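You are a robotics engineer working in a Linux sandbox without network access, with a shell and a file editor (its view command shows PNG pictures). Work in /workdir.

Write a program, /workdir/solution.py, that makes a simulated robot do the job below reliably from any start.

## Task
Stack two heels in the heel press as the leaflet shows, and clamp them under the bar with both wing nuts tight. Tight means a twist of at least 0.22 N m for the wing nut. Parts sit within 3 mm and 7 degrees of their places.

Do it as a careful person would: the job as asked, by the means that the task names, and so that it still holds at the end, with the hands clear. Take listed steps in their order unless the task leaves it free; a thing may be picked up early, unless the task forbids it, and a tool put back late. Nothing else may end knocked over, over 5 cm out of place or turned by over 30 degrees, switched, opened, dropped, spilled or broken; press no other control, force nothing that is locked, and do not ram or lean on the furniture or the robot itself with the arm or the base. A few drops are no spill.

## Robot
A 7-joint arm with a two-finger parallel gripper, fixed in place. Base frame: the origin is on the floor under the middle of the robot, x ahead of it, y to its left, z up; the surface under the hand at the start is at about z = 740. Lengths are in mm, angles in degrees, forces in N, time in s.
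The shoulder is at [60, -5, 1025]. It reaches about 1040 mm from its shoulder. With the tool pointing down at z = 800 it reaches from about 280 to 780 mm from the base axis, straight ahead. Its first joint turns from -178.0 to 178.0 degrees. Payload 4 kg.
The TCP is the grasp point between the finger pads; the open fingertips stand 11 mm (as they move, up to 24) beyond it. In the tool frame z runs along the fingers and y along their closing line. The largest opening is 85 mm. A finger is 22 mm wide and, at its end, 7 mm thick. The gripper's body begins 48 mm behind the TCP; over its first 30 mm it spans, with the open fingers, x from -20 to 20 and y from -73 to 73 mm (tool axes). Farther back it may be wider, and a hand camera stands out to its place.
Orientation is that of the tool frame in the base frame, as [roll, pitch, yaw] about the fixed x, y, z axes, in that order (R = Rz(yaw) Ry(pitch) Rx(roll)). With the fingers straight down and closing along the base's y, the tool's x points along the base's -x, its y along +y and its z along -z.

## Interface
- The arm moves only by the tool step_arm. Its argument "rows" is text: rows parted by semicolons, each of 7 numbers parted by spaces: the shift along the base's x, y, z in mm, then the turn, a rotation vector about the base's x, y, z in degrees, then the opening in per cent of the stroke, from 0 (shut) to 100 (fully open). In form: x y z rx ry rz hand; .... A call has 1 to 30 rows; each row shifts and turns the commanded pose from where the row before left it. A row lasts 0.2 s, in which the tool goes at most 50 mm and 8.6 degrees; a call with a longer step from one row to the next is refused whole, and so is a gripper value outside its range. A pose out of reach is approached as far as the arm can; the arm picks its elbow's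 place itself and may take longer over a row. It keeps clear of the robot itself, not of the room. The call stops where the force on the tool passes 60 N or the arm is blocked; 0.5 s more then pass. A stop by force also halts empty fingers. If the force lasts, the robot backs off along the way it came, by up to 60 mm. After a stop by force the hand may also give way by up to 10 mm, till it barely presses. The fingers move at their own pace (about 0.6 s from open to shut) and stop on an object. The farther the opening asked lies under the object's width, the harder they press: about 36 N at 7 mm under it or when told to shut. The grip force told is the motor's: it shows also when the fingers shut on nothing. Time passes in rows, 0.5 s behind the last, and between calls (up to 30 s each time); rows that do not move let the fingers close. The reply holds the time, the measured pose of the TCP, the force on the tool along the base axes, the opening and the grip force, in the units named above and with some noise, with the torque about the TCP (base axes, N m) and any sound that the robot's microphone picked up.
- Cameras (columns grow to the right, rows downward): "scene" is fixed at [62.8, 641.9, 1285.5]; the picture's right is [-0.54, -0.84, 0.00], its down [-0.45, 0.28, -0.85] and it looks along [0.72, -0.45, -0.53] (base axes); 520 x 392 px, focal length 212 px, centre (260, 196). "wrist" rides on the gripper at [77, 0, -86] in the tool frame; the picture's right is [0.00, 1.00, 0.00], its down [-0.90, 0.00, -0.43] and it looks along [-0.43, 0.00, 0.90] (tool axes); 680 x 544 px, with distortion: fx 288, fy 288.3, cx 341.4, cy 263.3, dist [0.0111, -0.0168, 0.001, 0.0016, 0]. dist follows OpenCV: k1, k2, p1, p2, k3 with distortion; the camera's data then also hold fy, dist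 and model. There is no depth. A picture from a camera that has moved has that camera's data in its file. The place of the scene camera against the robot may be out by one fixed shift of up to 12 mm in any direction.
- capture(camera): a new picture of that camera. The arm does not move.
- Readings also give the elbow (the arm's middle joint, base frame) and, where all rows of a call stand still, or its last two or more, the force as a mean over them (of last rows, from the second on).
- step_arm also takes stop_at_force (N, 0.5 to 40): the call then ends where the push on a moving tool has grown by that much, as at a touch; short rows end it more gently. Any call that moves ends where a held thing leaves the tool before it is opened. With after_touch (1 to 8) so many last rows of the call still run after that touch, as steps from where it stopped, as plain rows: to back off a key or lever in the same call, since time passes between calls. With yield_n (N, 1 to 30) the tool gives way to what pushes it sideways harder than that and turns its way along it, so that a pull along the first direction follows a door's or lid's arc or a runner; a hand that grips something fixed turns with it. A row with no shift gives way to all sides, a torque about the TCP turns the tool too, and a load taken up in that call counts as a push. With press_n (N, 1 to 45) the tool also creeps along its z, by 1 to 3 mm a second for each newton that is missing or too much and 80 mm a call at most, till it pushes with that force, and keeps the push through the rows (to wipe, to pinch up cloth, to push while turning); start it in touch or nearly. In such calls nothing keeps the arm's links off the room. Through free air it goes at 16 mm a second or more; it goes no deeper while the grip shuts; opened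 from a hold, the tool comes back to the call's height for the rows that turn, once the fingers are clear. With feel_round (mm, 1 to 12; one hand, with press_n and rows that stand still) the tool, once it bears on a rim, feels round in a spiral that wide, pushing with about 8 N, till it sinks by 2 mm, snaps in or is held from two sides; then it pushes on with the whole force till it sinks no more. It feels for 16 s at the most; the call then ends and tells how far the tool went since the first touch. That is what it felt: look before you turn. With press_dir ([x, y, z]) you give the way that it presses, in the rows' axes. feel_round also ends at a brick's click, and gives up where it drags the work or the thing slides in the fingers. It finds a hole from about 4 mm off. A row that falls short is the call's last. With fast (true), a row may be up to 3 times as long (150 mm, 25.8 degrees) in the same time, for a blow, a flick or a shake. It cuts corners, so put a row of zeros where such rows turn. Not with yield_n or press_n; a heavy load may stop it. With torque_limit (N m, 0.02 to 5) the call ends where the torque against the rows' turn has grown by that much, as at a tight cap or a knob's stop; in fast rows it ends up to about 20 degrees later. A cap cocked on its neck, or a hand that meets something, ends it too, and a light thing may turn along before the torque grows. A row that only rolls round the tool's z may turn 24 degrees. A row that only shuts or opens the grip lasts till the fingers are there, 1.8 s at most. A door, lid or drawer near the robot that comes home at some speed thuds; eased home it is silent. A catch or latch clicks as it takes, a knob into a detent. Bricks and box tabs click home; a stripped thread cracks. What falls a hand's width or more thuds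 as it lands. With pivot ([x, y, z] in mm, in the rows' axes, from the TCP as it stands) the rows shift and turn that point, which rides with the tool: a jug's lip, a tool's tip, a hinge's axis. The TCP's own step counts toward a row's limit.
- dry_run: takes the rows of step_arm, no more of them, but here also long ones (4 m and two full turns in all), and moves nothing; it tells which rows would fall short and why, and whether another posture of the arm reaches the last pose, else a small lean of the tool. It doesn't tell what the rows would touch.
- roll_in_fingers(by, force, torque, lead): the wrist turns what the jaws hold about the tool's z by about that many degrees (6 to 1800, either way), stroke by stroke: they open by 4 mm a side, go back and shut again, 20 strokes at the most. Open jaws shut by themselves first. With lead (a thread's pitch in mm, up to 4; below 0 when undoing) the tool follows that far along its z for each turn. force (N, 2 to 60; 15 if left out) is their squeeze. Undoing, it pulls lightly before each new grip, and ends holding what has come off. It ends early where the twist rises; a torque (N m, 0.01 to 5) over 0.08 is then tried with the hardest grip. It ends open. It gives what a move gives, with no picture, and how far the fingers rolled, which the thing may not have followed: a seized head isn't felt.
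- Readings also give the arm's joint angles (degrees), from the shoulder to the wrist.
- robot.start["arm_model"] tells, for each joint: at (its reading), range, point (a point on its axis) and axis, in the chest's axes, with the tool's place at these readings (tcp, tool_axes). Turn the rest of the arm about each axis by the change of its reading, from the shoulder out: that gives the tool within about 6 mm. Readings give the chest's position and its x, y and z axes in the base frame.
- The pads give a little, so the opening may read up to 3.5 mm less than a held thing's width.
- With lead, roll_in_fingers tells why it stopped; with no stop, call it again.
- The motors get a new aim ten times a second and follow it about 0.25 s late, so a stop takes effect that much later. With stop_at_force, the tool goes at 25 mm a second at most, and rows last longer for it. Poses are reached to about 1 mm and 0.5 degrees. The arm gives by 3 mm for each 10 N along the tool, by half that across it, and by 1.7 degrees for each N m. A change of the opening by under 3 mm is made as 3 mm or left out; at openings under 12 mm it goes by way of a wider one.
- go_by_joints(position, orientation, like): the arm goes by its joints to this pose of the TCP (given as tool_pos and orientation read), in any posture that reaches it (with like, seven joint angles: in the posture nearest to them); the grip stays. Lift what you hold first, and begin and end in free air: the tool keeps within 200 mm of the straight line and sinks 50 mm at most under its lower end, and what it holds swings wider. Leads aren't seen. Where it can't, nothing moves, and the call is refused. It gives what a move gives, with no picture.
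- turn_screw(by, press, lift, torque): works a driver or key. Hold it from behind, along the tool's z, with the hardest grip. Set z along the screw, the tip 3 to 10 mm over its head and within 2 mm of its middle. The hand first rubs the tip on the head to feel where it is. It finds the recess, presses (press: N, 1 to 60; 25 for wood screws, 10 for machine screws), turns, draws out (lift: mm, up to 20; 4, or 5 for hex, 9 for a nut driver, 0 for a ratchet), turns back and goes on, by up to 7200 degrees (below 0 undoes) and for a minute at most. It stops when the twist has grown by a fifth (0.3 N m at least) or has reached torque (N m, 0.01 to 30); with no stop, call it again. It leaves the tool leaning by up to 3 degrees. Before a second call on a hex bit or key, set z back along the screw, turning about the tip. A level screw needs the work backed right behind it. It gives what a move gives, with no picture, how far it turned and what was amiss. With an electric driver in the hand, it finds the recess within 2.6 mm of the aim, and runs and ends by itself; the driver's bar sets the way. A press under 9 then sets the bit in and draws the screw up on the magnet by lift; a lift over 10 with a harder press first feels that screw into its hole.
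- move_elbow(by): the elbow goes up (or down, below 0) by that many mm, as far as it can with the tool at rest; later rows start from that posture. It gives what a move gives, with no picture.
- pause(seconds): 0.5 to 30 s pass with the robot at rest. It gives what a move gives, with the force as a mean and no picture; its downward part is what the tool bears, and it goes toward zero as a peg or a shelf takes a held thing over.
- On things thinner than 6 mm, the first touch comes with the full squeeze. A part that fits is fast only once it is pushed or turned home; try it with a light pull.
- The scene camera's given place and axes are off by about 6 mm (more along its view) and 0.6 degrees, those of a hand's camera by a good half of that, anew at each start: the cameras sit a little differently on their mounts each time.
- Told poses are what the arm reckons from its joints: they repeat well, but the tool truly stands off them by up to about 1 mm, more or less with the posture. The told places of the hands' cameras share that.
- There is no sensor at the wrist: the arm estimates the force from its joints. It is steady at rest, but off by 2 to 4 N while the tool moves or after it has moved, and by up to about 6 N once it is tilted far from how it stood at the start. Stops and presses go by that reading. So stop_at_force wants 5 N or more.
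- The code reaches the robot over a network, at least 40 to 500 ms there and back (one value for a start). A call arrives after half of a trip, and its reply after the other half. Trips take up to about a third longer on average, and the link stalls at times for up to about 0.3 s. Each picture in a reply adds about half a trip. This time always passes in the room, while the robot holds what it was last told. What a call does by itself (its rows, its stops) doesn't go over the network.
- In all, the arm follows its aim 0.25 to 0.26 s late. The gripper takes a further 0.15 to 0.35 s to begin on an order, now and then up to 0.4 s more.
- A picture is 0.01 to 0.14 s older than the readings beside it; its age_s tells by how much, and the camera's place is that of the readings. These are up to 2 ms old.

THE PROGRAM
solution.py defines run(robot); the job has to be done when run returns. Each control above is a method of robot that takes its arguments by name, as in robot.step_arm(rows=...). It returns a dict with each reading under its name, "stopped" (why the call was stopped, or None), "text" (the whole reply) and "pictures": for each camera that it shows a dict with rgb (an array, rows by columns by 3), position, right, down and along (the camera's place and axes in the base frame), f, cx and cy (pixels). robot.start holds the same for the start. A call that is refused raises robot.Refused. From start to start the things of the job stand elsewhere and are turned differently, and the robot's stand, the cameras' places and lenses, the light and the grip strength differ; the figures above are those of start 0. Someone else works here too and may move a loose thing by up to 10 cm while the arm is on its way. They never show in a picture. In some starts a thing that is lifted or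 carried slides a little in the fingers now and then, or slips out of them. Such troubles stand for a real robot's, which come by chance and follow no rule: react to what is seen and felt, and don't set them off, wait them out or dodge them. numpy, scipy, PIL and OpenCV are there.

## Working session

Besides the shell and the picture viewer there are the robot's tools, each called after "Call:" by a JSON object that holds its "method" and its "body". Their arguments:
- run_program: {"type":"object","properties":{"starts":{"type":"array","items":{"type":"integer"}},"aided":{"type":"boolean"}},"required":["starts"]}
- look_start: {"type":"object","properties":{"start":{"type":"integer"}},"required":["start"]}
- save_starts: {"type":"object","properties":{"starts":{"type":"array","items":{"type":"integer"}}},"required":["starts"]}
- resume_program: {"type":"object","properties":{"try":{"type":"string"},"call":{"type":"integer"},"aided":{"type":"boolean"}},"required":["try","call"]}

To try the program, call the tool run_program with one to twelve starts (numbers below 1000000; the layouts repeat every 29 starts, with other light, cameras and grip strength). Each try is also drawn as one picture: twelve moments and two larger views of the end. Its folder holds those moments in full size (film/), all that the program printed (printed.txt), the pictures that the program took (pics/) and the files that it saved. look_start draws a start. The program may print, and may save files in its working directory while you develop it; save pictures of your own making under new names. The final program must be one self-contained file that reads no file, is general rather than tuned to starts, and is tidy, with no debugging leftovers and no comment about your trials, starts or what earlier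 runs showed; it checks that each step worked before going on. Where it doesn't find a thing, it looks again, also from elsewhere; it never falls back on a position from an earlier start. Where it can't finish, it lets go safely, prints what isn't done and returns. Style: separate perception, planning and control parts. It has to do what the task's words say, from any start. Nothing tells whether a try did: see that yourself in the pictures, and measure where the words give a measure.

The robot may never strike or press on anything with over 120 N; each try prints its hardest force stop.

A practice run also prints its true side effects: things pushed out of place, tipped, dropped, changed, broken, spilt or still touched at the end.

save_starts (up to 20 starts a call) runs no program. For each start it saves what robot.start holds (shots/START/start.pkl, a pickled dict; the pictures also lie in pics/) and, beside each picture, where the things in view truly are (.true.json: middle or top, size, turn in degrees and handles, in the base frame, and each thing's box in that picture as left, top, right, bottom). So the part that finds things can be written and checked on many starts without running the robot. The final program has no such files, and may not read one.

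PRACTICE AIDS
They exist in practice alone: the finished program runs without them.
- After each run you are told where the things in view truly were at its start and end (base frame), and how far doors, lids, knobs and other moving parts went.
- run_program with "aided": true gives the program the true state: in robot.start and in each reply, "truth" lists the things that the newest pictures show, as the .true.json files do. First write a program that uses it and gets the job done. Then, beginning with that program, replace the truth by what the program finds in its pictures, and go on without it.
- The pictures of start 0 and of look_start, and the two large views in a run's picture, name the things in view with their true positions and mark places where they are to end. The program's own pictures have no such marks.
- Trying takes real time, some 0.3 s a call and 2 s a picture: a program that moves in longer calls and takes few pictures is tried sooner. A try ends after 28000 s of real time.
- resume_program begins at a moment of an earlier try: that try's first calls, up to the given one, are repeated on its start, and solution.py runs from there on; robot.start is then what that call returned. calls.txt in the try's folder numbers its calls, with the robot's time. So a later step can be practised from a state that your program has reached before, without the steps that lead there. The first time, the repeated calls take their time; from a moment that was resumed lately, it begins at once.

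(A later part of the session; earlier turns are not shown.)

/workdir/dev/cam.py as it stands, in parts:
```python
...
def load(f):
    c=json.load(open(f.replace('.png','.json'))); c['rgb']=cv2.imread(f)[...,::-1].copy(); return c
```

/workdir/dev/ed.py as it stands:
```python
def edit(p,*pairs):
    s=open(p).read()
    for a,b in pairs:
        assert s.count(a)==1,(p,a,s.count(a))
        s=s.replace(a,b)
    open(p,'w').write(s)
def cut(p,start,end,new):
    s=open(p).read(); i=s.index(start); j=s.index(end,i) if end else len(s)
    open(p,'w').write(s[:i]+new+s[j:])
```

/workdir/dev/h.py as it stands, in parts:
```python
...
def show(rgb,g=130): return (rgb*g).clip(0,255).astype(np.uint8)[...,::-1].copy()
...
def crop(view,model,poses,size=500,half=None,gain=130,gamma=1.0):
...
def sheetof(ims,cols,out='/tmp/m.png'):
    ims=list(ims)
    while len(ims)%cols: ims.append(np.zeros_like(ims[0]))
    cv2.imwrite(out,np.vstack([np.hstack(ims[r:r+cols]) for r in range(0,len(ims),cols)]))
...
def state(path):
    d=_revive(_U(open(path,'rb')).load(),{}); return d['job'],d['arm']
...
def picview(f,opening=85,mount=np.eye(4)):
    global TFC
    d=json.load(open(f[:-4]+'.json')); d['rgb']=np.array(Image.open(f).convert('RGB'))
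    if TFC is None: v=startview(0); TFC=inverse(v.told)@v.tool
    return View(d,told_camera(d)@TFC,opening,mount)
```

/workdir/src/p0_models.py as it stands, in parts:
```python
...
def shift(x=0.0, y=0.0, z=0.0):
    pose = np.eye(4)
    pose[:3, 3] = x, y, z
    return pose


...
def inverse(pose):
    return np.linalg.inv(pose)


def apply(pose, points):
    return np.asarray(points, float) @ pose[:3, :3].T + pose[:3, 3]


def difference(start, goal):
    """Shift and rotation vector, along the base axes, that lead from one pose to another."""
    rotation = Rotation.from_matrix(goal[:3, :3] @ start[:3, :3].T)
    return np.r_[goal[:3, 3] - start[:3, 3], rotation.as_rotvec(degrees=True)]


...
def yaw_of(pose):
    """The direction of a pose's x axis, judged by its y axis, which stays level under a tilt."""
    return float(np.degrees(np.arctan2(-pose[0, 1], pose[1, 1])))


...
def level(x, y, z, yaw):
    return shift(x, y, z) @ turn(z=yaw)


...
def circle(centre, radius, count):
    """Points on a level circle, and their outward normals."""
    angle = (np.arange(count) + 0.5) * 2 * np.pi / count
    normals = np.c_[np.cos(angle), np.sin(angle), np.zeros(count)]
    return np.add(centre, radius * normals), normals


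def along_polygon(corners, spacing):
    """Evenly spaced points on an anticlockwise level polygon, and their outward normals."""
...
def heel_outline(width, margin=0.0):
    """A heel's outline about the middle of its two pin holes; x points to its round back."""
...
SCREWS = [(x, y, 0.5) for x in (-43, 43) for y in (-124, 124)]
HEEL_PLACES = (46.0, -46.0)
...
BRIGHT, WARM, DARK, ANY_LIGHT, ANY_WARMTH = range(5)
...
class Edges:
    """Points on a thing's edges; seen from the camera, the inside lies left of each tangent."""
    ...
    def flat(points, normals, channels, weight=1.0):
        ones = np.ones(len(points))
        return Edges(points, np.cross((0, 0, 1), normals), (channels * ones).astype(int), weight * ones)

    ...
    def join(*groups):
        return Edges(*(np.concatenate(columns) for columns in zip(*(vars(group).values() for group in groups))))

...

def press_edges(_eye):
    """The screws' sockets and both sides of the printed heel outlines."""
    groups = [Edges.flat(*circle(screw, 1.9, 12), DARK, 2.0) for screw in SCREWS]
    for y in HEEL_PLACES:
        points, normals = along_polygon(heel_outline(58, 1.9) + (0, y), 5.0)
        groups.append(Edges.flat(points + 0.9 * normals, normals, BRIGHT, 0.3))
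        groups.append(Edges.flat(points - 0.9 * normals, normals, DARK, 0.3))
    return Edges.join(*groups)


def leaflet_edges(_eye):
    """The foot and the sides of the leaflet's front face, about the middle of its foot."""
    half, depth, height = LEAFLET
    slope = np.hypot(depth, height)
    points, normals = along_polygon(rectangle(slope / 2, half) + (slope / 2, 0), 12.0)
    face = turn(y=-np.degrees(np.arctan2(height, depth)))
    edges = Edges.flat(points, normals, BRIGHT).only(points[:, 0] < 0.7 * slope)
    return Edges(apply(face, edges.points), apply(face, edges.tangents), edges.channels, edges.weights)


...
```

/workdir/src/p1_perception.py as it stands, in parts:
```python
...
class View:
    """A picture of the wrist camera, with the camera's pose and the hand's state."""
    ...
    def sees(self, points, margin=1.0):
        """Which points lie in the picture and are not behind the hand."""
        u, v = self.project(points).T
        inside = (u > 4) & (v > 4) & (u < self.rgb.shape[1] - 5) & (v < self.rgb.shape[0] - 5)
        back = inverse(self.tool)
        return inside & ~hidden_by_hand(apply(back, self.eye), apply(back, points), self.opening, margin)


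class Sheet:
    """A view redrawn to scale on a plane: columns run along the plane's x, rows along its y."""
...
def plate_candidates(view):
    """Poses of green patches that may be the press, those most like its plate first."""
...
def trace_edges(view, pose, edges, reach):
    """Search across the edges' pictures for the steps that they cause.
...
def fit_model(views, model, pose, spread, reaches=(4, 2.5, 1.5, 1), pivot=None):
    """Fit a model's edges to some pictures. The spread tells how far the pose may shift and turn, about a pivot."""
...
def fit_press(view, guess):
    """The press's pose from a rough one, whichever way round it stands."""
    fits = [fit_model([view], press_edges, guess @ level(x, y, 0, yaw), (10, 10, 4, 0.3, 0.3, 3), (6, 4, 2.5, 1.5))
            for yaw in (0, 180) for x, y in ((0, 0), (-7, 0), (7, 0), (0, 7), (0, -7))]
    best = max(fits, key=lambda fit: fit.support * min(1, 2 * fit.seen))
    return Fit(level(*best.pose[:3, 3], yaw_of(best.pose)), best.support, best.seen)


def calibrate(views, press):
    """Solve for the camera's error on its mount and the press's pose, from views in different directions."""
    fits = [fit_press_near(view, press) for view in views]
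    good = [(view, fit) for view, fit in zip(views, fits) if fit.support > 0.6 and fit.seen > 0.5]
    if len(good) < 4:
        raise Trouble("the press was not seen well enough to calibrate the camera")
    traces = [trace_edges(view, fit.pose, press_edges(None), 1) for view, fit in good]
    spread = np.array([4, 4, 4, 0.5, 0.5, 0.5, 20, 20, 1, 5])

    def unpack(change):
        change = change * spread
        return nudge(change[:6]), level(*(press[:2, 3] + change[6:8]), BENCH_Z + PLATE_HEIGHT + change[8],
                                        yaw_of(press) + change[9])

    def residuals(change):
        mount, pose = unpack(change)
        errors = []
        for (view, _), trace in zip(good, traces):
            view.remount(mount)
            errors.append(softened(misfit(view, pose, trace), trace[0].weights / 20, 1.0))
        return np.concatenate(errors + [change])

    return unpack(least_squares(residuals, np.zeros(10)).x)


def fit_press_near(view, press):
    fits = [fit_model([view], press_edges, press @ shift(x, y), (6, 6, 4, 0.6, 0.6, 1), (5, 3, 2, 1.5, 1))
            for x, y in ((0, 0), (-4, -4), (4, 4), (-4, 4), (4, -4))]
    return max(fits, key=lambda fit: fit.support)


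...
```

```bash
cd /workdir; sed -n 250,500p src/p4*.py; cat dev/hooks.py dev/exp_slip.py dev/h.py dev/sum.sh
```

```text
        return self.load.tool_for(place)

    def let_go(self, opening):
        """Open the fingers and draw them back."""
        arm, self.load = self.arm, None
        arm.work_fingers(opening)
        if abs(arm.aim[2, 1]) > 0.2:
            arm.move(backed(arm.aim, 30), 5)
        self.rise()

    def lower_load(self, pose):
        """Bring the held part down on the bench; returns whether it met nothing on the way.

        In a rough pinch, it may hang lower than it lay.
        """
        tool, sag = self.load.tool_for(pose), 18 * self.load.pinch.rough
        self.go_over(tool)
        self.arm.move(raised(tool, 22 + sag))
        return self.arm.feel(raised(tool, -6), 6, 1.5) < 12 + sag

    def set_down(self):
        """Set the held part down at a free spot of the bench; if it drops over there, look how it has come to lie.

        Where there is no such spot, it goes back to where it came from.
        """
        scene, load, taken = self.scene, self.load, []
        for _ in range(3):
            plan = plan_set_down(scene, load.part, load.held, load.pinch.width, load.rest, taken)
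            if plan is None:
                break
            pose, opening = plan
            if self.lower_load(pose):
                self.let_go(opening)
                part = replace(load.part, pose=pose)
                if part.askew or load.pinch.rough or (part.kind is not NUT and slant_of(pose) > 1):
                    self.search([part.middle])
                else:
                    scene.add(part)
                return
            taken.append(pose[:3, 3])
            self.rise()
        self.lower_load(load.part.pose)
        self.let_go(load.pinch.width + 6)
        raise Trouble(f"no free spot was found for the {load.part.kind.name}")

    def seat(self, place):
        """Lower the held part over the pins or studs into its place, and check it there."""
        arm, scene, load = self.arm, self.scene, self.load
        kind = load.part.kind
        if kind is BAR:
            place = min((place, place @ turn(z=180)), key=lambda pose: strain(load.tool_for(pose)))
        entry = scene.press[2, 3] + (STUD_HEIGHT if kind is BAR else PIN_HEIGHT) - place[2, 3]
        for aside in (0, 1.3, -1.3):
            tool = self.carry_over(place) @ shift(aside)
            arm.move(raised(tool, entry + 5))
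            if arm.feel(raised(tool, -6), 10, 2.0) - 6 < 2.3:
                break
            self.rise()
        else:
            raise Trouble(f"the {kind.name} did not go down into its place")
        self.let_go(load.pinch.width + 10)
        if not self.note_placed(kind, place):
            raise Trouble(f"the {kind.name} is not seen in its place")

    def note_placed(self, kind, place):
        """Whether the camera shows a flat part in its place; if so, it counts as placed."""
        part = Part(kind, place)
        fit = fit_stacked(self.arm.look(), part)
        there = fit.support > 0.6 and fit.seen > 0.4 and distance(fit.pose, place) < 3
        if there:
            self.scene.placed.append(part)
        return there

    # ---- The wing nuts ----

    def start_nut(self, stud):
        """Set the held nut on a stud, give it half a turn and try it with a light pull."""
        arm, load = self.arm, self.load
        place = min((stud @ turn(z=yaw) for yaw in range(0, 360, 5)),
                    key=lambda pose: abs(twist_of(load.tool_for(pose)) - 50))
        for _ in range(3):
            tool = self.carry_over(place)
            arm.move(raised(tool, 5))
            arm.feel(raised(tool, -8), 6, 0.7)
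            arm.lean(-3.5)
            arm.twist([screwed(arm.aim, stud, angle) for angle in np.linspace(7.5, 180, 24)], 0.45)
            height = arm.pose[2, 3]
            arm.lean(6.5)
            if arm.pose[2, 3] - height < 1.0:
                arm.lean(height - arm.aim[2, 3])
                pose = level(*stud[:2, 3], stud[2, 3] - CAUGHT_DEPTH, yaw_of(arm.pose @ load.held))
                self.scene.placed.append(Part(NUT, pose))
                self.load = None
                arm.work_fingers(NUT.SPAN + 12)
                self.rise()
                return
            self.rise()
        raise Trouble("the wing nut did not catch on its stud")

    def grip_hub(self, nut):
        """Take a nut on its stud by the hub, coming round clockwise so that the wrist's friction is taken up."""
        arm, tool = self.arm, hub_grip(nut.pose)
        lead_in = screwed(tool, nut.pose, -5)
        arm.work_fingers(NUT.SPAN + 12)
        if distance(arm.aim, tool) > 10:
            self.rise()
            self.go_over(lead_in)
            arm.move(raised(lead_in, 20))
            if arm.feel(lead_in, 8) > 2.5:
                raise Trouble("the fingers met something beside a wing nut")
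            arm.move(tool)
        else:
            back = twist_of(lead_in) - twist_of(arm.aim)
            arm.travel(between(arm.aim, lead_in, laps=round((back - wrap(back)) / 360)) + [tool])
        arm.work_fingers(2 * NUT.RADIUS - 9)
        if not -4 < arm.opening - 2 * NUT.RADIUS < 6:
            nut.pose = nut.pose @ turn(z=-50)
            raise Trouble("the fingers did not shut on a wing nut's hub")
        return tool

    def turn_nut(self, nut, angle, pace, slip=0.0):
        """Screw a nut down by one stroke, at so many degrees a row; returns whether it came up tight.

        A stiff nut lags behind the fingers, so it is reckoned to have turned less by the slip.
        """
        arm, tool = self.arm, self.grip_hub(nut)
        angles = np.arange(pace, min(angle, twist_of(tool) + 140) + 0.1, pace)
        tight = arm.twist([screwed(tool, nut.pose, each) for each in angles], TIGHT_TORQUE)
        turned = (yaw_of(tool) - yaw_of(arm.pose) + 90) % 360 - 90
        nut.pose = screwed(nut.pose, nut.pose, turned - slip)
        arm.work_fingers(NUT.SPAN + 12)
        return tight

    def tighten(self):
        """Run both nuts down near the bar and tighten them by turns, so that it stays level; then try each again."""
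        nuts = [part for part in reversed(self.scene.placed) if part.kind is NUT]
        bar_top = self.scene.place_of(BAR, 0)[2, 3] + BAR.thickness
        for nut in nuts:
            while nut.pose[2, 3] > bar_top + 0.3:
                if self.turn_nut(nut, 180, 7.5):
                    break
        for _ in range(2):
            slack = nuts[::-1]
            for _ in range(20):
                slack = [nut for nut in slack if not self.turn_nut(nut, 90, 3.0, slip=10)]
            if slack:
                raise Trouble("a wing nut turns without getting tight")
        if any(nut.pose[2, 3] > bar_top + 0.8 for nut in nuts):
            raise Trouble("a wing nut has stuck above the bar")
        return True

    # ---- The steps ----

    def advance(self, kind, side):
        """Bring a part of a kind one move nearer to its place; returns whether it is there."""
        scene, place = self.scene, self.scene.place_of(kind, side)
        if self.arm.wrist_flipped:
            self.right_wrist()
        if all(part.kind is not kind for part in scene.loose):
            raise Trouble(f"no {kind.name} was found")
        plan = next_grip(scene, kind)
        if plan is None:
            raise Trouble(f"the fingers have no room at the {kind.name}")
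        grip, family = plan
        scene.failures.append(grip.manner)
        grip = grip if grip.part.askew else self.aim(grip, family)
        if grip is None:
            return False
        if family is dragging_grips:
            self.drag(grip)
            return False
        self.take(grip)
        onward = family is onward_grips and not grip.part.wrong_way_up
        if onward:
            self.see_load()
            (self.start_nut if kind is NUT else self.seat)(place)
        else:
            self.set_down()
        scene.failures.clear()
        return onward

    def get_clear(self):
        """Lift the hand clear of everything and put down what it still holds."""
        arm = self.arm
        arm.settle()
        if not arm.holds_something:
            self.load = None
        if self.load is None:
            arm.work_fingers(min(STROKE, max(arm.asked, arm.opening + 8)))
        self.rise()
        if self.load is not None:
            self.set_down()

    def recover(self):
        """Get clear and look again where the trouble was."""
        if self.scene is not None:
            places = [self.arm.pose[:3, 3].copy()] + ([] if self.load is None else [self.load.part.middle])
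            self.get_clear()
            self.search(places)

    def persist(self, step, tries):
        """Repeat a step until it reports that it is done; recover after each trouble, unless it just keeps coming."""
        troubles = []
        for _ in range(tries):
            try:
                if troubles:
                    self.recover()
                if step():
                    return
                troubles.clear()
            except (Trouble, ValueError, cv2.error) as trouble:
                print(f"Trouble: {trouble}.")
                troubles.append(str(trouble))
                if troubles[-4:] == troubles[-1:] * 4:
                    break
        raise Trouble("the step could not be done")

    def do(self):
        """Work through the job; returns the names of the steps that are not done."""
        steps = [("find the press and the parts", self.get_bearings, 3)]
        steps += [(f"fit the {kind.name}" + ("" if kind is BAR else (" on the left", " on the right")[side]),
                   functools.partial(self.advance, kind, side), 14) for kind, side in STEPS]
        steps += [("tighten the wing nuts", self.tighten, 5)]
        for index, (_, step, tries) in enumerate(steps):
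            try:
                self.persist(step, tries)
            except Trouble:
                return [name for name, _, _ in steps[index:]]
        return []

    def withdraw(self):
        """Leave the hand empty and high above the bench."""
        if self.scene is not None:
            self.get_clear()
            self.go_over(overlook(self.scene.press[:3, 3]))


def run(robot):
    job = Job(robot)
    left = job.do()
    try:
        job.withdraw()
    except Trouble as trouble:
        print(f"Trouble: {trouble}.")
    print(f"Not done: {'; '.join(left)}." if left else "Both heels are clamped, and both wing nuts are tight.")

# ---- dev hooks ----
import pickle,time,traceback,os
np.set_printoptions(precision=2,suppress=True,linewidth=200)
JL=open('joints.txt','w'); LOG=open('log.txt','w'); CALLS=[0]; T0=time.time()
def log(*a): print('[%d]'%CALLS[0],*a,file=LOG,flush=True)
class Proxy:
    def __init__(s,r): s.r=r; s.start=r.start; s.Refused=r.Refused
    def __getattr__(s,n):
        f=getattr(s.r,n)
        def g(**k):
            CALLS[0]+=1; rep=f(**k)
            if n!='capture': print(CALLS[0],n,rep['tool_pos'],rep['orientation'],rep['joint angles'],rep['elbow'],rep['gripper_width'],rep['clock'],file=JL,flush=True)
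            if n=='capture': LASTPIC[0]=rep['pictures'][k['camera']]
            elif rep.get('stopped') or k.get('stop_at_force') or k.get('torque_limit') or k.get('press_n'):
                log('  ',' '.join('%s=%s'%(a[:6],b) for a,b in k.items() if a!='rows'),'pos',rep['tool_pos'],'F',rep['wrist_force'],'T',rep['ft_torque'],'w',rep['gripper_width'],(rep.get('stopped') or '').replace('the force on the tool changed by as much as was asked','touch').split('; the commanded')[0][:120])
            for line in rep.get('text','').split('\n'):
                if any(w in line for w in ('sound','heard','thud','crack','click','microphone')): log('   SOUND',line)
            return rep
        return g
LASTPIC=[None]
def overlay(view,model,pose,name,half=None):
    e=model(apply(inverse(pose),view.eye)); P=apply(pose,e.points); px=view.project(P); vis=view.sees(P)
    c=(px.min(0)+px.max(0))/2; h=half or max(50,(px.max(0)-px.min(0)).max()/2+25); k=200/h
    M=np.array([[k,0,200-k*c[0]],[0,k,200-k*c[1]]])
    im=cv2.warpAffine((view.rgb*130).clip(0,255).astype(np.uint8)[...,::-1].copy(),M,(400,400),flags=cv2.INTER_CUBIC)
    for q,v in zip(px,vis): cv2.circle(im,tuple(np.round((k*(q-c)+200)*16).astype(int)),12,(0,255,0) if v else (255,0,255),-1,cv2.LINE_AA,4)
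    os.makedirs('ov',exist_ok=True); cv2.imwrite('ov/%03d_%s.png'%(CALLS[0],name),im)
_look=Arm.look
def look(self):
    v=_look(self); v.saved=(LASTPIC[0],v.tool.copy(),self.opening,self.mount.copy()); return v
Arm.look=look
def keep(view,name,**k):
    os.makedirs('fits',exist_ok=True); pickle.dump(dict(view=view.saved,**k),open('fits/%03d_%s.pkl'%(CALLS[0],name),'wb'))
_fit_held=fit_held
def fit_held(view,kind,expected,pinch,*a):
    f=_fit_held(view,kind,expected,pinch,*a); T=inverse(view.tool)
    log('held',kind.name,'sup %.2f seen %.2f'%(f.support,f.seen),'moved',difference(T@expected@shift(*pinch.point),T@f.pose@shift(*pinch.point)),'w',view.opening)
    overlay(view,kind.edges,f.pose,'held'); keep(view,'held',kind=kind.name,expected=expected,pinch=vars(pinch),pose=f.pose); return f
class _P(pickle.Pickler):
    def persistent_id(s,o): return o.name if any(o is k for k in KINDS) else None
    def reducer_override(s,o):
        if type(o).__name__ in ('Scene','Part','Load','Pinch','Screwing') : return (dict,(),None,None,iter([('__c',type(o).__name__)]+list(vars(o).items())))
        return NotImplemented
class _U(pickle.Unpickler):
    def persistent_load(s,n): return {k.name:k for k in KINDS}[n]
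def _revive(o,memo):
    if isinstance(o,dict) and '__c' in o:
        if id(o) not in memo:
            c=globals()[o['__c']]; r=memo[id(o)]=c.__new__(c); r.__dict__.update({k:_revive(v,memo) for k,v in o.items() if k!='__c'})
        return memo[id(o)]
    if isinstance(o,dict): return {k:_revive(v,memo) for k,v in o.items()}
    if isinstance(o,list): return [_revive(v,memo) for v in o]
    return o
def dump_scene(job):
    os.makedirs('state',exist_ok=True)
    _P(open('state/%d.pkl'%CALLS[0],'wb')).dump(dict(job={k:v for k,v in vars(job).items() if k not in('robot','arm')},arm={k:v for k,v in vars(job.arm).items() if k not in('robot','reply')}))
def load_scene(job,path):
    d=_revive(_U(open(path,'rb')).load(),{}); job.__dict__.update(d['job']); job.arm.__dict__.update(d['arm'])
    CALLS[0]=int(os.path.basename(path)[:-4])
def _wrap(name,before=None,after=None):
    f=getattr(Job,name)
    def g(self,*a,**k):
        if before: before(self,*a,**k)
        try: r=f(self,*a,**k)
        except Trouble as e: log('TROUBLE in',name,e); raise
        except Exception: log('BUG',traceback.format_exc()); raise
        if after: after(self,r,*a,**k)
        return r
    setattr(Job,name,g)
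_wrap('advance',lambda j,k,s:(log('=== advance',k.name,s,'clock',j.arm.reply['clock'],'real %.0f'%(time.time()-T0),'joints',j.arm.joints.round()),dump_scene(j)))
_wrap('take',lambda j,g:log('take',g.part.kind.name,g.part.middle,'slant %.0f'%slant_of(g.part.pose),'tilt',g.tilt,'roll %.0f'%np.degrees(np.arcsin(g.tool[2,1])),'askew'*g.part.askew,'flipped'*g.part.flipped,'pinch',round(g.pinch.yaw),round(g.pinch.width,1),'open',round(g.opening,1)))
_wrap('drag',lambda j,g:log('DRAG',g.part.kind.name,g.part.middle,'askew'*g.part.askew,'tilt',g.tilt,'way',g.way))
_wrap('search',lambda j,p:log('search',np.round(p),'missing',[k.name for k in j.scene.missing()]),lambda j,r,*a:log('parts',' '.join('%s%s'%(p.kind.name.split()[0],p.middle[:2].round().astype(int).tolist()) for p in j.scene.loose)))
_wrap('recover',lambda j:(log('RECOVER',j.arm.opening,j.arm.asked,j.load is not None),dump_scene(j)))
_wrap('set_down',lambda j:(dump_scene(j),log('set down slant %.0f'%slant_of(j.load.rest),'tool slant %.0f'%(180-slant_of(j.load.tool_for(j.load.rest))))))
_wrap('get_bearings'); _wrap('right_wrist',lambda j:log('UNFLIP')); _wrap('start_nut',lambda j,r:dump_scene(j)); _wrap('tighten',lambda j:(log('=== tighten'),dump_scene(j)),lambda j,r:dump_scene(j))
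_wrap('turn_nut',None,lambda j,r,n,*a,**k:log('turn',[m is n for m in j.scene.placed].index(True)-11,a,'z %.2f'%n.pose[2,3],r))
_find_again=find_again
def find_again(view,part,*a):
    r=_find_again(view,part,*a); kind=part.kind; who=traceback.extract_stack(limit=3)[0].name
    if who=='aim' or r is None:
        log('rest',who,kind.name,'GONE %s'%part.middle if r is None else 'moved %s'%difference(part.pose@shift(*kind.middle),r@shift(*kind.middle)))
        overlay(view,kind.edges,part.pose if r is None else r,'rest'); keep(view,'rest',kind=kind.name,expected=part.pose,pose=r)
    return r
_fit_stacked=fit_stacked
def fit_stacked(view,part):
    f=_fit_stacked(view,part); kind=part.kind
    log('stacked',kind.name,'sup %.2f seen %.2f'%(f.support,f.seen),'moved',difference(part.pose,f.pose))
    overlay(view,kind.edges,f.pose,'stack'); keep(view,'stack',kind=kind.name,expected=part.pose,pose=f.pose); return f
_note=Job.note_parts
def note_parts(self,view):
    r=_note(self,view); VIEWS.append(view.saved); pickle.dump(VIEWS,open('views.pkl','wb')); return r
Job.note_parts=note_parts; VIEWS=[]
_ff=find_fallen
def find_fallen(views,kinds,near,known,floor):
    p=_ff(views,kinds,near,known,floor)
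    log('inspect',kinds[0].name,np.round(near),len(views),p and (p.middle,'slant %.0f'%slant_of(p.pose),'askew'*p.askew,'flipped'*p.flipped))
    _P(open('fits/%03d_fallen.pk'%CALLS[0],'wb')).dump(dict(views=[v.saved for v in views],kinds=kinds,near=near,known=known,floor=floor,part=p))
    if p: overlay(views[0],p.kind.edges_askew,p.pose,'fallen')
    return p
os.makedirs('fits',exist_ok=True)
_run=run
def resumed(robot,path):
    robot=Proxy(robot); st=dict(robot.start); st['pictures']=pickle.load(open('/workdir/shots/0/start.pkl','rb'))['pictures']; robot.start=st
    job=Job(robot); load_scene(job,path); return job
def run(robot):
    try: _run(Proxy(robot))
    except Exception: log(traceback.format_exc()); print(traceback.format_exc()[-500:])

# deliberate drops while carrying
_go=Job.go_over; RNG=[None]; DROPS=[0]; PD={'brown':.13,'tan':.13,'black':.35,'metal':.35,'brass':.25}
def _go_over(self,goal):
    if RNG[0] is None: RNG[0]=np.random.default_rng(int(abs(self.scene.press[0,3]*1000+self.scene.press[1,3]*77)))
    load,arm=self.load,self.arm
    if load is not None and DROPS[0]<4 and distance(arm.aim,at_height(goal,arm.aim[2,3]))>60 and RNG[0].random()<PD[load.part.kind.colour]:
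        route=plan_route(self.scene,arm.aim,goal,arm.opening,apply(load.held,load.part.kind.hull))
        if route:
            n=min(len(route),max(1,int(len(route)*RNG[0].uniform(.15,1.05)))); DROPS[0]+=1
            arm.travel(route[:n]); a=arm.asked
            log('DEV DROP',load.part.kind.name,apply(inverse(self.scene.press),arm.pose[:3,3]).round())
            arm.work_fingers(min(85,load.pinch.width+12)); arm.work_fingers(a)
            arm.travel(route[n-1:n+3]); raise Trouble('dev drop')
    return _go(self,goal)
Job.go_over=_go_over
import pickle,glob,json,time,sys
exec(''.join(open(f).read() for f in sorted(glob.glob('/workdir/src/p*.py'))))
np.set_printoptions(precision=2,suppress=True,linewidth=170)
def truth(i):
    t=json.load(open(f'/workdir/shots/{i}/pics/000_wrist.true.json'))['things']+json.load(open(f'/workdir/shots/{i}/pics/000_scene.true.json'))['things']
    return sorted(set((x['name'],tuple(x['centre']),x['yaw']) for x in t if any(k in x['name'] for k in ('heel','bar','nut'))))
def survey(i):
    log,P=pickle.load(open(f'/workdir/runs/006_start{i}/views.pkl','rb'))
    return [View(p,T,o,np.eye(4)) for p,T,o in log],P
def startview(i):
    d=pickle.load(open(f'/workdir/shots/{i}/start.pkl','rb'))
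    T=shift(*d['tool_pos']); T[:3,:3]=Rotation.from_euler('xyz',d['orientation'],degrees=True).as_matrix()
    return View(d['pictures']['wrist'],T,85,np.eye(4))
def show(rgb,g=130): return (rgb*g).clip(0,255).astype(np.uint8)[...,::-1].copy()
SV=[1,2,3,5,6,8,10,13]
KN={k.name:k for k in KINDS}
def loadfit(f):
    d=pickle.load(open(f,'rb')); d['v']=View(*d['view']); d['k']=KN[d['kind']]; return d
def crop(view,model,poses,size=500,half=None,gain=130,gamma=1.0):
    e=model(apply(inverse(poses[0]),view.eye)); px=view.project(apply(poses[0],e.points))
    c=(px.min(0)+px.max(0))/2; h=half or max(30,(px.max(0)-px.min(0)).max()/2+15); k=size/2/h
    M=np.array([[k,0,size/2-k*c[0]],[0,k,size/2-k*c[1]]])
    im=cv2.warpAffine(((view.rgb.clip(0)**gamma)*gain).clip(0,255).astype(np.uint8)[...,::-1].copy(),M,(size,size),flags=cv2.INTER_CUBIC)
    for pose,col in zip(poses,((0,255,0),(0,0,255),(255,255,0))):
        e=model(apply(inverse(pose),view.eye)); P=apply(pose,e.points)
        for q,v in zip(view.project(P),view.sees(P)):
            if v: cv2.circle(im,tuple(np.round((k*(q-c)+size/2)*16).astype(int)),14,col,-1,cv2.LINE_AA,4)
    return im
def sheetof(ims,cols,out='/tmp/m.png'):
    ims=list(ims)
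    while len(ims)%cols: ims.append(np.zeros_like(ims[0]))
    cv2.imwrite(out,np.vstack([np.hstack(ims[r:r+cols]) for r in range(0,len(ims),cols)]))
_H=open('/workdir/dev/hooks.py').read(); exec(_H[_H.index('class _U('):_H.index('def dump_scene')])
def state(path):
    d=_revive(_U(open(path,'rb')).load(),{}); return d['job'],d['arm']
def drop(f):
    d=_revive(_U(open(f,'rb')).load(),{}); d['V']=[View(*v) for v in d['views']]
    T=[t for tr in d['truth'] if tr for t in (tr['things'] if isinstance(tr,dict) else tr) if t['name']==d['kind'].name]
    known=[p.middle for p in d['scene'].loose+d['scene'].placed if p.kind is d['kind']]
    T=[t for t in T if all(np.linalg.norm(t['centre']-m)>7 for m in known)]
    d['true']=T[-1] if T else None; return d
from PIL import Image
TFC=None
def picview(f,opening=85,mount=np.eye(4)):
    global TFC
    d=json.load(open(f[:-4]+'.json')); d['rgb']=np.array(Image.open(f).convert('RGB'))
    if TFC is None: v=startview(0); TFC=inverse(v.told)@v.tool
    return View(d,told_camera(d)@TFC,opening,mount)
#!/bin/bash
# sum.sh RUNPREFIX : one line per recovery
for r in /workdir/runs/$1_*; do echo "== ${r##*/}"; grep -h "BUG\|TROUBLE in \(advance\|recover\|tighten\|get_b\)\|inspect\|askew.*pinch\|flipped.*pinch\|UNFLIP\|DRAG\|DEV" $r/log.txt | grep -v "dev drop" | sed 's/TROUBLE in advance/T/; s/ heel lift//; s/the arm did not get through (stopped in//; s/: the held thing left.*/ SLIP/; s/(array(\[[^]]*\]),//; s/\[ *[-0-9.]* \+[-0-9.]* \+[-0-9.]* *\]//; s/  */ /g; s/rubber heel //; s/the fingers did not shut on the/NOSHUT/; s/ as they should//; s/ pinch.*//' | tr -d "'" | tr '\n' ';' | cut -c1-${2:-900}; echo; done
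```

```bash
cd /workdir; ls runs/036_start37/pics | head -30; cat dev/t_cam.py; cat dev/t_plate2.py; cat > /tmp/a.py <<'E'
exec(open('dev/h.py').read())
v=picview('runs/036_start37/pics/004_wrist.png')
g=plate_candidates(v)[0]
f=fit_press(v,g); print(f.pose[:3,3],yaw_of(f.pose),f.support,f.seen, g[:3,3],yaw_of(g), v.eye)
sheetof([crop(v,press_edges,[f.pose,g],1000)],1)
E
python3 /tmp/a.py
```

```text
000_scene.json
000_scene.png
000_wrist.json
000_wrist.png
004_wrist.json
004_wrist.png
006_wrist.json
006_wrist.png
009_wrist.json
009_wrist.png
011_wrist.json
011_wrist.png
014_wrist.json
014_wrist.png
017_wrist.json
017_wrist.png
020_wrist.json
020_wrist.png
024_wrist.json
024_wrist.png
026_wrist.json
026_wrist.png
029_wrist.json
029_wrist.png
031_wrist.json
031_wrist.png
034_wrist.json
034_wrist.png
037_wrist.json
037_wrist.png
exec(open('/workdir/dev/h.py').read())
import os
def sharp(rgb):
    g=rgb.astype(np.float32).mean(2)
    def grad(s):
        b=cv2.GaussianBlur(g,(0,0),s); return np.hypot(cv2.Sobel(b,-1,1,0),cv2.Sobel(b,-1,0,1))
    a,b=grad(0.5),grad(1.6)
    m=(b>=np.percentile(b,97.5))&(a>=cv2.dilate(a,np.ones((3,3)))*0.9)
    r=np.percentile(a[m]/b[m],70)
    return np.sqrt(max(0,(1.6**2-r*r*0.25)/(r*r-1)-0.5))
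rows=[]
for i in sorted(int(s) for s in os.listdir('shots')):
    d=pickle.load(open(f'shots/{i}/start.pkl','rb')); p=d['pictures']['wrist']; rgb=np.asarray(p['rgb']); v=startview(i)
    g=rgb.astype(np.float32); free=v.free>0
    flat=free&(np.abs(v.rgb-1).max(2)<0.15)
    noise=1.48*np.median(np.abs((g-cv2.GaussianBlur(g,(0,0),1.0))[flat]))
    bench=np.median(g[flat],0)
    rows.append((i,sharp(rgb),noise,100*noise/bench.mean(),bench.mean(),bench[0]/bench[1],bench[2]/bench[1],flat.mean(),p['f']))
R=np.array(rows); np.save('/tmp/cam.npy',R)
for c,n in enumerate('blur noise noise% bench r/g b/g flat f'.split(),1):
    o=np.argsort(R[:,c]); print(n,np.percentile(R[:,c],[0,10,50,90,100]),'low',R[o[:4],0].astype(int),'high',R[o[::-1][:8],0].astype(int))
print([(int(r[0]),round(r[1],2)) for r in R if r[0] in (0,1,2,3,4,5,6,7,8,9,10,11,12,13,14,15,16,17,18,19,29,30,32,33,34,35,36,37,38,39,42,61,62,63)])
__name__='x'
exec(open('/workdir/dev/t_plan.py').read())
rng=np.random.default_rng(int(sys.argv[1])); from collections import Counter; C=Counter()
job,arm=state('runs/028_start16/state/228.pkl'); sc=job['scene']; p=[q for q in sc.loose if q.askew][0]
g=best_grip(sc,askew_grips(sc,p)); print('stuck tip',g and (g.pinch.width,g.tilt,g.doubt))
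for rep in range(int(sys.argv[2])):
    sc=scene_of(SV[rep%8]); n=11 if sys.argv[3]=='nut' else int(rng.integers(10)); k=STEPS[n][0]
    sc.placed=[Part(kk,sc.place_of(kk,s)) for kk,s in STEPS[:n]]; sc.loose=[]
    while True:
        q=apply(sc.press,(rng.uniform(-50,50),rng.uniform(-130,130),0)); ri=rng.choice(5,p=[.3,.15,.15,.2,.2]) if k is NUT else 0
        p=Part(k,resting(k,k.rests[ri],q,rng.uniform(0,360),sc.press[2,3]),True)
        o=sc.obstacles(); o=o[o[:,2]>sc.press[2,3]+1]; o=o[o[:,2]<sc.press[2,3]+30]
        inside=any(cv2.pointPolygonTest(cv2.convexHull(np.float32(apply(a.pose,a.kind.hull)[:,:2])),tuple(b),False)>0 for a,B in [(a,[q[:2]]) for a in sc.placed if a.kind is not BAR]+[(p,o[np.linalg.norm(o[:,:2]-q[:2],axis=1)<30,:2])] for b in B)
        if not inside and mismatch(apply(p.pose,k.hull)[:,:2],o[:,:2]).min()>1.5: break
    sc.loose=[p]; t=time.time(); g=best_grip(sc,askew_grips(sc,p)) or best_grip(sc,rough_grips(sc,p))
    if g is None: print('NO',k.name,ri,apply(inverse(sc.press),p.middle)[:2].round(),round(yaw_of(inverse(sc.press)@p.pose)),'%.0fs'%(time.time()-t))
    C[g and (g.pinch.rough,)]+=1
print(C)
[531.01  99.54 772.47] -0.1969328380475657 0.34417344173208547 1.0 [532.4  99.1 756. ] 180.0 [ 497.4   84.1 1186.1]
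```

View /tmp/m.png

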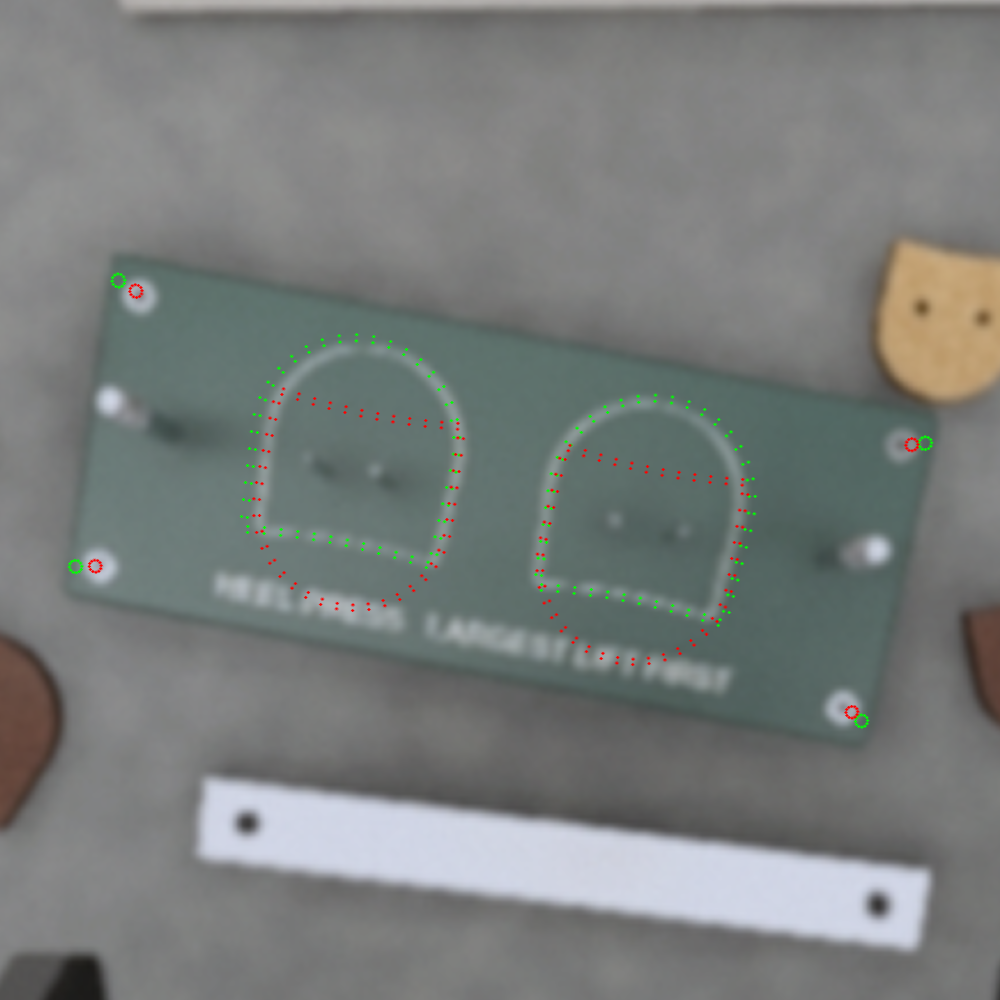

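```bash
cd /workdir; cat dev/t_cal.py | head -40; ls runs | tr '\n' ' '; cat > /tmp/a.py <<'E'
exec(open('dev/h.py').read())
ims=[]
for r in ('036_start35','036_start61','036_start63','036_start38'):
    V=pickle.load(open(f'runs/{r}/views.pkl','rb')); st=sorted(glob.glob(f'runs/{r}/state/*.pkl'),key=lambda f:int(os.path.basename(f)[:-4]))[0]
    job,arm=state(st); P=job['scene'].press
    for i in (4,5,6):
        v=View(*V[i][:3],arm['mount'])
        for s in SCREWS:
            if v.sees(apply(P,[s]),6).all():
                sh=Sheet(v,P@shift(*s),10,10,0.1); im=show(sh.rgb,110); cv2.circle(im,(100,100),50,(0,255,0),1); ims.append(im); break
sheetof(ims,6)
E
sed -i '1a import os' /tmp/a.py; python3 /tmp/a.py
```

```text
exec(open('/workdir/dev/h.py').read())
LT={1:(732,550,-54),2:(665,494,-44),3:(836,-115,-85),5:(891,-58,-85),6:(955,-78,-97),8:(792,58,-79),10:(844,379,-33),13:(956,-153,-86)}
out={}
for i in SV:
    vs,P=survey(i); t=time.time()
    c=plate_candidates(vs[0]); f=fit_press(vs[0],c[0]); t1=time.time()
    print(i,'press',f.pose[:3,3],round(yaw_of(f.pose),2),round(f.support,2),'near',[round(fit_press_near(v,f.pose).support,2) for v in vs[4:]])
    t2=time.time(); m,P=calibrate(vs[4:],f.pose); t3=time.time()
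    for v in vs: v.remount(m)
    print('   mount',difference(np.eye(4),m),P[:3,3],round(yaw_of(P),2),'resid',np.array([difference(P,fit_model(v,press_edges,P,(3,3,3,.01,.01,.01),(1.5,1)).pose)[:3] for v in vs[4:]]).std(0))
    L=find_leaflet(vs[:4],P); t4=time.time()
    print('   leaflet',None if L is None else (apply(L,(96.5,0,0))[:2]-LT[i][:2],round(yaw_of(L)-90-LT[i][2],1)),'t',np.array([t1-t,t3-t2,t4-t3]))
    out[i]=(m,P,L)
pickle.dump(out,open('/tmp/cal.pkl','wb'))
002_start0 003_start0 004_start0 005_start0 006_start1 006_start10 006_start13 006_start2 006_start3 006_start5 006_start6 006_start8 007_start0 008_start0 009_start0 010_start0 011_start0 012_start0 013_start0 014_start0 015_start0 016_start0 017_start0 018_start0 019_start0 020_start0 021_start0 021_start1 022_start0 023_start0 024_start0 025_start2 025_start3 025_start4 025_start5 026_start10 026_start11 026_start12 026_start2 026_start6 026_start7 026_start8 026_start9 027_start13 027_start14 027_start15 027_start16 027_start17 027_start18 028_start13 028_start14 028_start15 028_start16 029_start15 029_start16 029_start17 029_start18 029_start19 029_start2 030_start29 030_start30 030_start32 030_start33 030_start34 030_start42 031_start32 032_start32 033_start33 034_start33 035_start32 036_start35 036_start36 036_start37 036_start38 036_start39 036_start61 036_start62 036_start63 
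```

View /tmp/m.png

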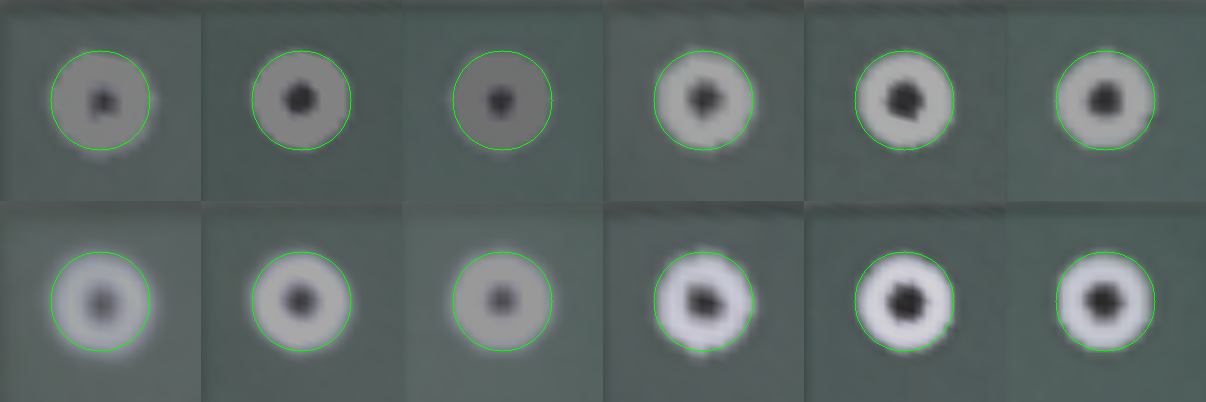

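```bash
cd /workdir; cat dev/ed.py; cat > /tmp/e.py <<'E'
exec(open('dev/ed.py').read())
cut('src/p0_models.py','def press_edges(_eye):','def leaflet_edges','''def press_edges(eye):
    """The screws and both sides of the printed heel outlines.

    From afar, blur widens the lines and wipes out the screws' sockets, so their heads stand in for those.
    """
    span = np.linalg.norm(eye)
    radius, channel, weight = (1.9, DARK, 2.0) if span < 360 else (5.1, BRIGHT, 1.0)
    groups = [Edges.flat(*circle(screw, radius, 12), channel, weight) for screw in SCREWS]
    for y in HEEL_PLACES:
        points, normals = along_polygon(heel_outline(58, 1.9) + (0, y), 5.0)
        groups.append(Edges.flat(points + max(0.9, span / 240) * normals, normals, BRIGHT, 0.3))
        groups.append(Edges.flat(points - max(0.9, span / 240) * normals, normals, DARK, 0.3))
    return Edges.join(*groups)


''')
edit('src/p1_perception.py',("(10, 10, 4, 0.3, 0.3, 3), (6, 4, 2.5, 1.5))","(10, 10, 1, 0.3, 0.3, 3), (6, 4, 2.5, 1.5))"),
("    traces = [trace_edges(view, fit.pose, press_edges(None), 1) for view, fit in good]\n","    traces = [trace_edges(view, fit.pose, press_edges(apply(inverse(press), view.eye)), 1) for view, fit in good]\n"))
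E
cp src/p0_models.py /tmp/p0_old.py; cp src/p1_perception.py /tmp/p1_old.py; python3 /tmp/e.py
cat >> dev/h.py <<'E'
import os
def first_state(r): return state(sorted(glob.glob(f'{r}/state/*.pkl'),key=lambda f:int(os.path.basename(f)[:-4]))[0])
def spoil(saved,blur=0,gain=1,noise=0,mount=None,seed=0):
    p=dict(saved[0]); g=np.asarray(p['rgb'],np.float32)
    if blur: g=cv2.GaussianBlur(g,(0,0),blur)
    g=g*gain+noise*np.random.default_rng(seed).normal(size=g.shape)
    p['rgb']=g.clip(0,255).round().astype(np.uint8); return View(p,saved[1],saved[2],saved[3] if mount is None else mount)
E
cat > dev/t_press.py <<'E'
exec(open('/workdir/dev/h.py').read())
for n in (4,6):
    v=picview('runs/036_start37/pics/%03d_wrist.png'%n)
    for g in plate_candidates(v)[:2]:
        f=fit_press(v,g); print(n,f.pose[:3,3],round(yaw_of(f.pose),1),round(f.support,2),f.seen)
for r in sorted(glob.glob('runs/036*')+glob.glob('runs/030*')):
    if not os.path.exists(r+'/views.pkl'): continue
    V=pickle.load(open(r+'/views.pkl','rb')); job,arm=first_state(r); P=job['scene'].press
    for blur in (0,1.1):
        vs=[spoil(s,blur,mount=np.eye(4)) for s in V[:10]]
        close=[v for v in vs[4:] if v.eye[2]<1075 and np.linalg.norm(v.eye[:2]-P[:2,3])<120]
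        g=plate_candidates(vs[0])[0]; f=fit_press(vs[0],g)
        wrong=max(fit_model([vs[0]],press_edges,f.pose@level(x,0,0,180),(10,10,1,.3,.3,3),(6,4,2.5,1.5)).support for x in (-7,0,7))
        near=[round(fit_press_near(v,f.pose).support,2) for v in close]
        try: m,Q=calibrate(close,f.pose)
        except Trouble: print('FAIL'); continue
        print(r[-8:],blur,difference(P,f.pose)[[0,1,2,5]].round(1),'%.2f/%.2f'%(f.support,wrong),near,difference(P,Q)[[0,1,2,5]],np.abs(difference(arm['mount'],m)[:3]).max().round(2))
E
python3 dev/t_press.py
```

```text
def edit(p,*pairs):
    s=open(p).read()
    for a,b in pairs:
        assert s.count(a)==1,(p,a,s.count(a))
        s=s.replace(a,b)
    open(p,'w').write(s)
def cut(p,start,end,new):
    s=open(p).read(); i=s.index(start); j=s.index(end,i) if end else len(s)
    open(p,'w').write(s[:i]+new+s[j:])
4 [532.63 100.17 749.92] 0.1 0.99 1.0
4 [532.63 100.17 749.92] 0.1 0.99 1.0
6 [532.58 100.11 749.6 ] 0.1 0.99 1.0
6 [532.59 100.11 749.59] 0.1 0.99 1.0
_start29 0 [ 1.1  3.6  1.7 -0.1] 0.99/0.70 [1.0, 1.0, 1.0, 1.0, 1.0, 0.97] [ 0.   -0.    0.03 -0.  ] 0.02
_start29 1.1 [ 1.1  3.7  1.7 -0.1] 0.98/0.66 [0.99, 1.0, 0.98, 0.97, 0.62, 0.9] [-0.03 -0.01 -0.06 -0.04] 0.06
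_start30 0 [-1.9 -1.7 -6.8 -0.5] 1.00/0.73 [1.0, 0.99, 1.0, 1.0, 1.0, 0.8] [0.   0.   0.01 0.  ] 0.01
_start30 1.1 [-1.9 -1.8 -6.7 -0.5] 0.99/0.70 [1.0, 1.0, 1.0, 1.0, 1.0, 0.74] [ 0.   -0.03 -0.04 -0.  ] 0.09
_start32 0 [ 3.7 -1.1  5.3  0.3] 1.00/0.73 [1.0, 0.99, 1.0, 1.0, 1.0, 1.0] [-0.    0.    0.01  0.  ] 0.02
_start32 1.1 [ 3.6 -1.1  5.6  0.3] 0.98/0.70 [1.0, 1.0, 1.0, 1.0, 1.0, 0.99] [-0.01  0.   -0.01  0.01] 0.02
_start33 0 [ 1.  -0.8  3.3  0. ] 1.00/0.73 [1.0, 0.98, 1.0, 1.0, 0.99, 0.98] [ 0. -0.  0. -0.] 0.02
_start33 1.1 [ 1.  -0.8  3.5  0. ] 0.99/0.71 [1.0, 1.0, 1.0, 1.0, 1.0, 0.97] [-0.01  0.01 -0.01  0.01] 0.04
_start34 0 [3.9 2.4 4.  0.1] 1.00/0.73 [1.0, 1.0, 1.0, 0.61, 1.0, 0.46] [ 0.05  0.04  0.05 -0.01] 0.05
_start34 1.1 [3.8 2.4 4.1 0.1] 0.99/0.69 [1.0, 1.0, 1.0, 0.58, 0.99, 0.42] [ 0.01  0.02 -0.01  0.  ] 0.05
_start42 0 [ 5.2 -0.2  0.8 -0.2] 0.99/0.73 [1.0, 0.99, 1.0, 1.0, 1.0, 1.0] [ 0.   -0.    0.01 -0.  ] 0.02
_start42 1.1 [ 5.1 -0.2  0.9 -0.2] 0.97/0.71 [1.0, 1.0, 1.0, 1.0, 1.0, 0.99] [-0.    0.   -0.03 -0.01] 0.04
_start35 0 [1.8 0.2 1.1 0.1] 0.87/0.58 [0.91, 0.89, 0.85, 1.0, 1.0, 0.94] [ 0.  0.  0. -0.] 0.01
_start35 1.1 [1.9 0.5 1.7 0. ] 0.72/0.47 [0.99, 0.91, 0.92, 1.0, 0.99, 0.91] [-0.    0.01  0.02  0.01] 0.04
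_start36 0 [-0.  -2.7 -2.1 -0.2] 1.00/0.72 [1.0, 1.0, 1.0, 1.0, 1.0, 0.95] [ 0.    0.    0.01 -0.  ] 0.0
_start36 1.1 [-0.  -2.7 -2.  -0.2] 0.98/0.68 [1.0, 1.0, 0.99, 0.98, 0.99, 0.87] [-0.   -0.   -0.03 -0.01] 0.04
_start38 0 [ 1.6  3.8 -1.7  0.2] 0.99/0.73 [1.0, 0.99, 1.0, 1.0, 1.0, 1.0] [ 0.    0.    0.01 -0.  ] 0.01
_start38 1.1 [ 1.6  3.8 -1.5  0.2] 0.97/0.70 [1.0, 1.0, 1.0, 1.0, 0.99, 0.98] [-0.    0.01 -0.02 -0.  ] 0.03
_start39 0 [ 3.2 -0.4 -2.   0.1] 1.00/0.74 [1.0, 0.98, 1.0, 1.0, 1.0, 1.0] [ 0.  0. -0. -0.] 0.01
_start39 1.1 [ 3.1 -0.4 -1.8  0.1] 0.99/0.72 [1.0, 1.0, 1.0, 0.99, 1.0, 1.0] [-0.01 -0.01 -0.03 -0.01] 0.05
_start61 0 [ 3.9  0.3  1.2 -0.1] 1.00/0.74 [1.0, 0.99, 1.0, 1.0, 1.0, 0.98] [ 0.   -0.    0.01 -0.  ] 0.01
_start61 1.1 [ 3.9  0.3  1.3 -0.1] 0.98/0.71 [1.0, 1.0, 1.0, 1.0, 1.0, 0.95] [-0.02  0.   -0.01 -0.  ] 0.05
_start62 0 [-0.2  2.5 -3.2  0.2] 1.00/0.73 [1.0, 1.0, 1.0, 1.0, 1.0, 1.0] [ 0.   -0.    0.02 -0.  ] 0.01
_start62 1.1 [-0.2  2.5 -3.1  0.2] 0.98/0.69 [1.0, 1.0, 1.0, 0.99, 0.99, 0.96] [ 0.01  0.   -0.07 -0.  ] 0.06
_start63 0 [-1.8 -2.6  2.3  0.1] 0.99/0.71 [1.0, 1.0, 0.95, 0.98, 1.0, 0.99] [ 0.01 -0.    0.02 -0.  ] 0.01
_start63 1.1 [-1.8 -2.7  2.4  0.1] 0.95/0.67 [0.99, 1.0, 0.97, 0.95, 0.98, 0.89] [-0.01 -0.01 -0.04 -0.01] 0.05
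```

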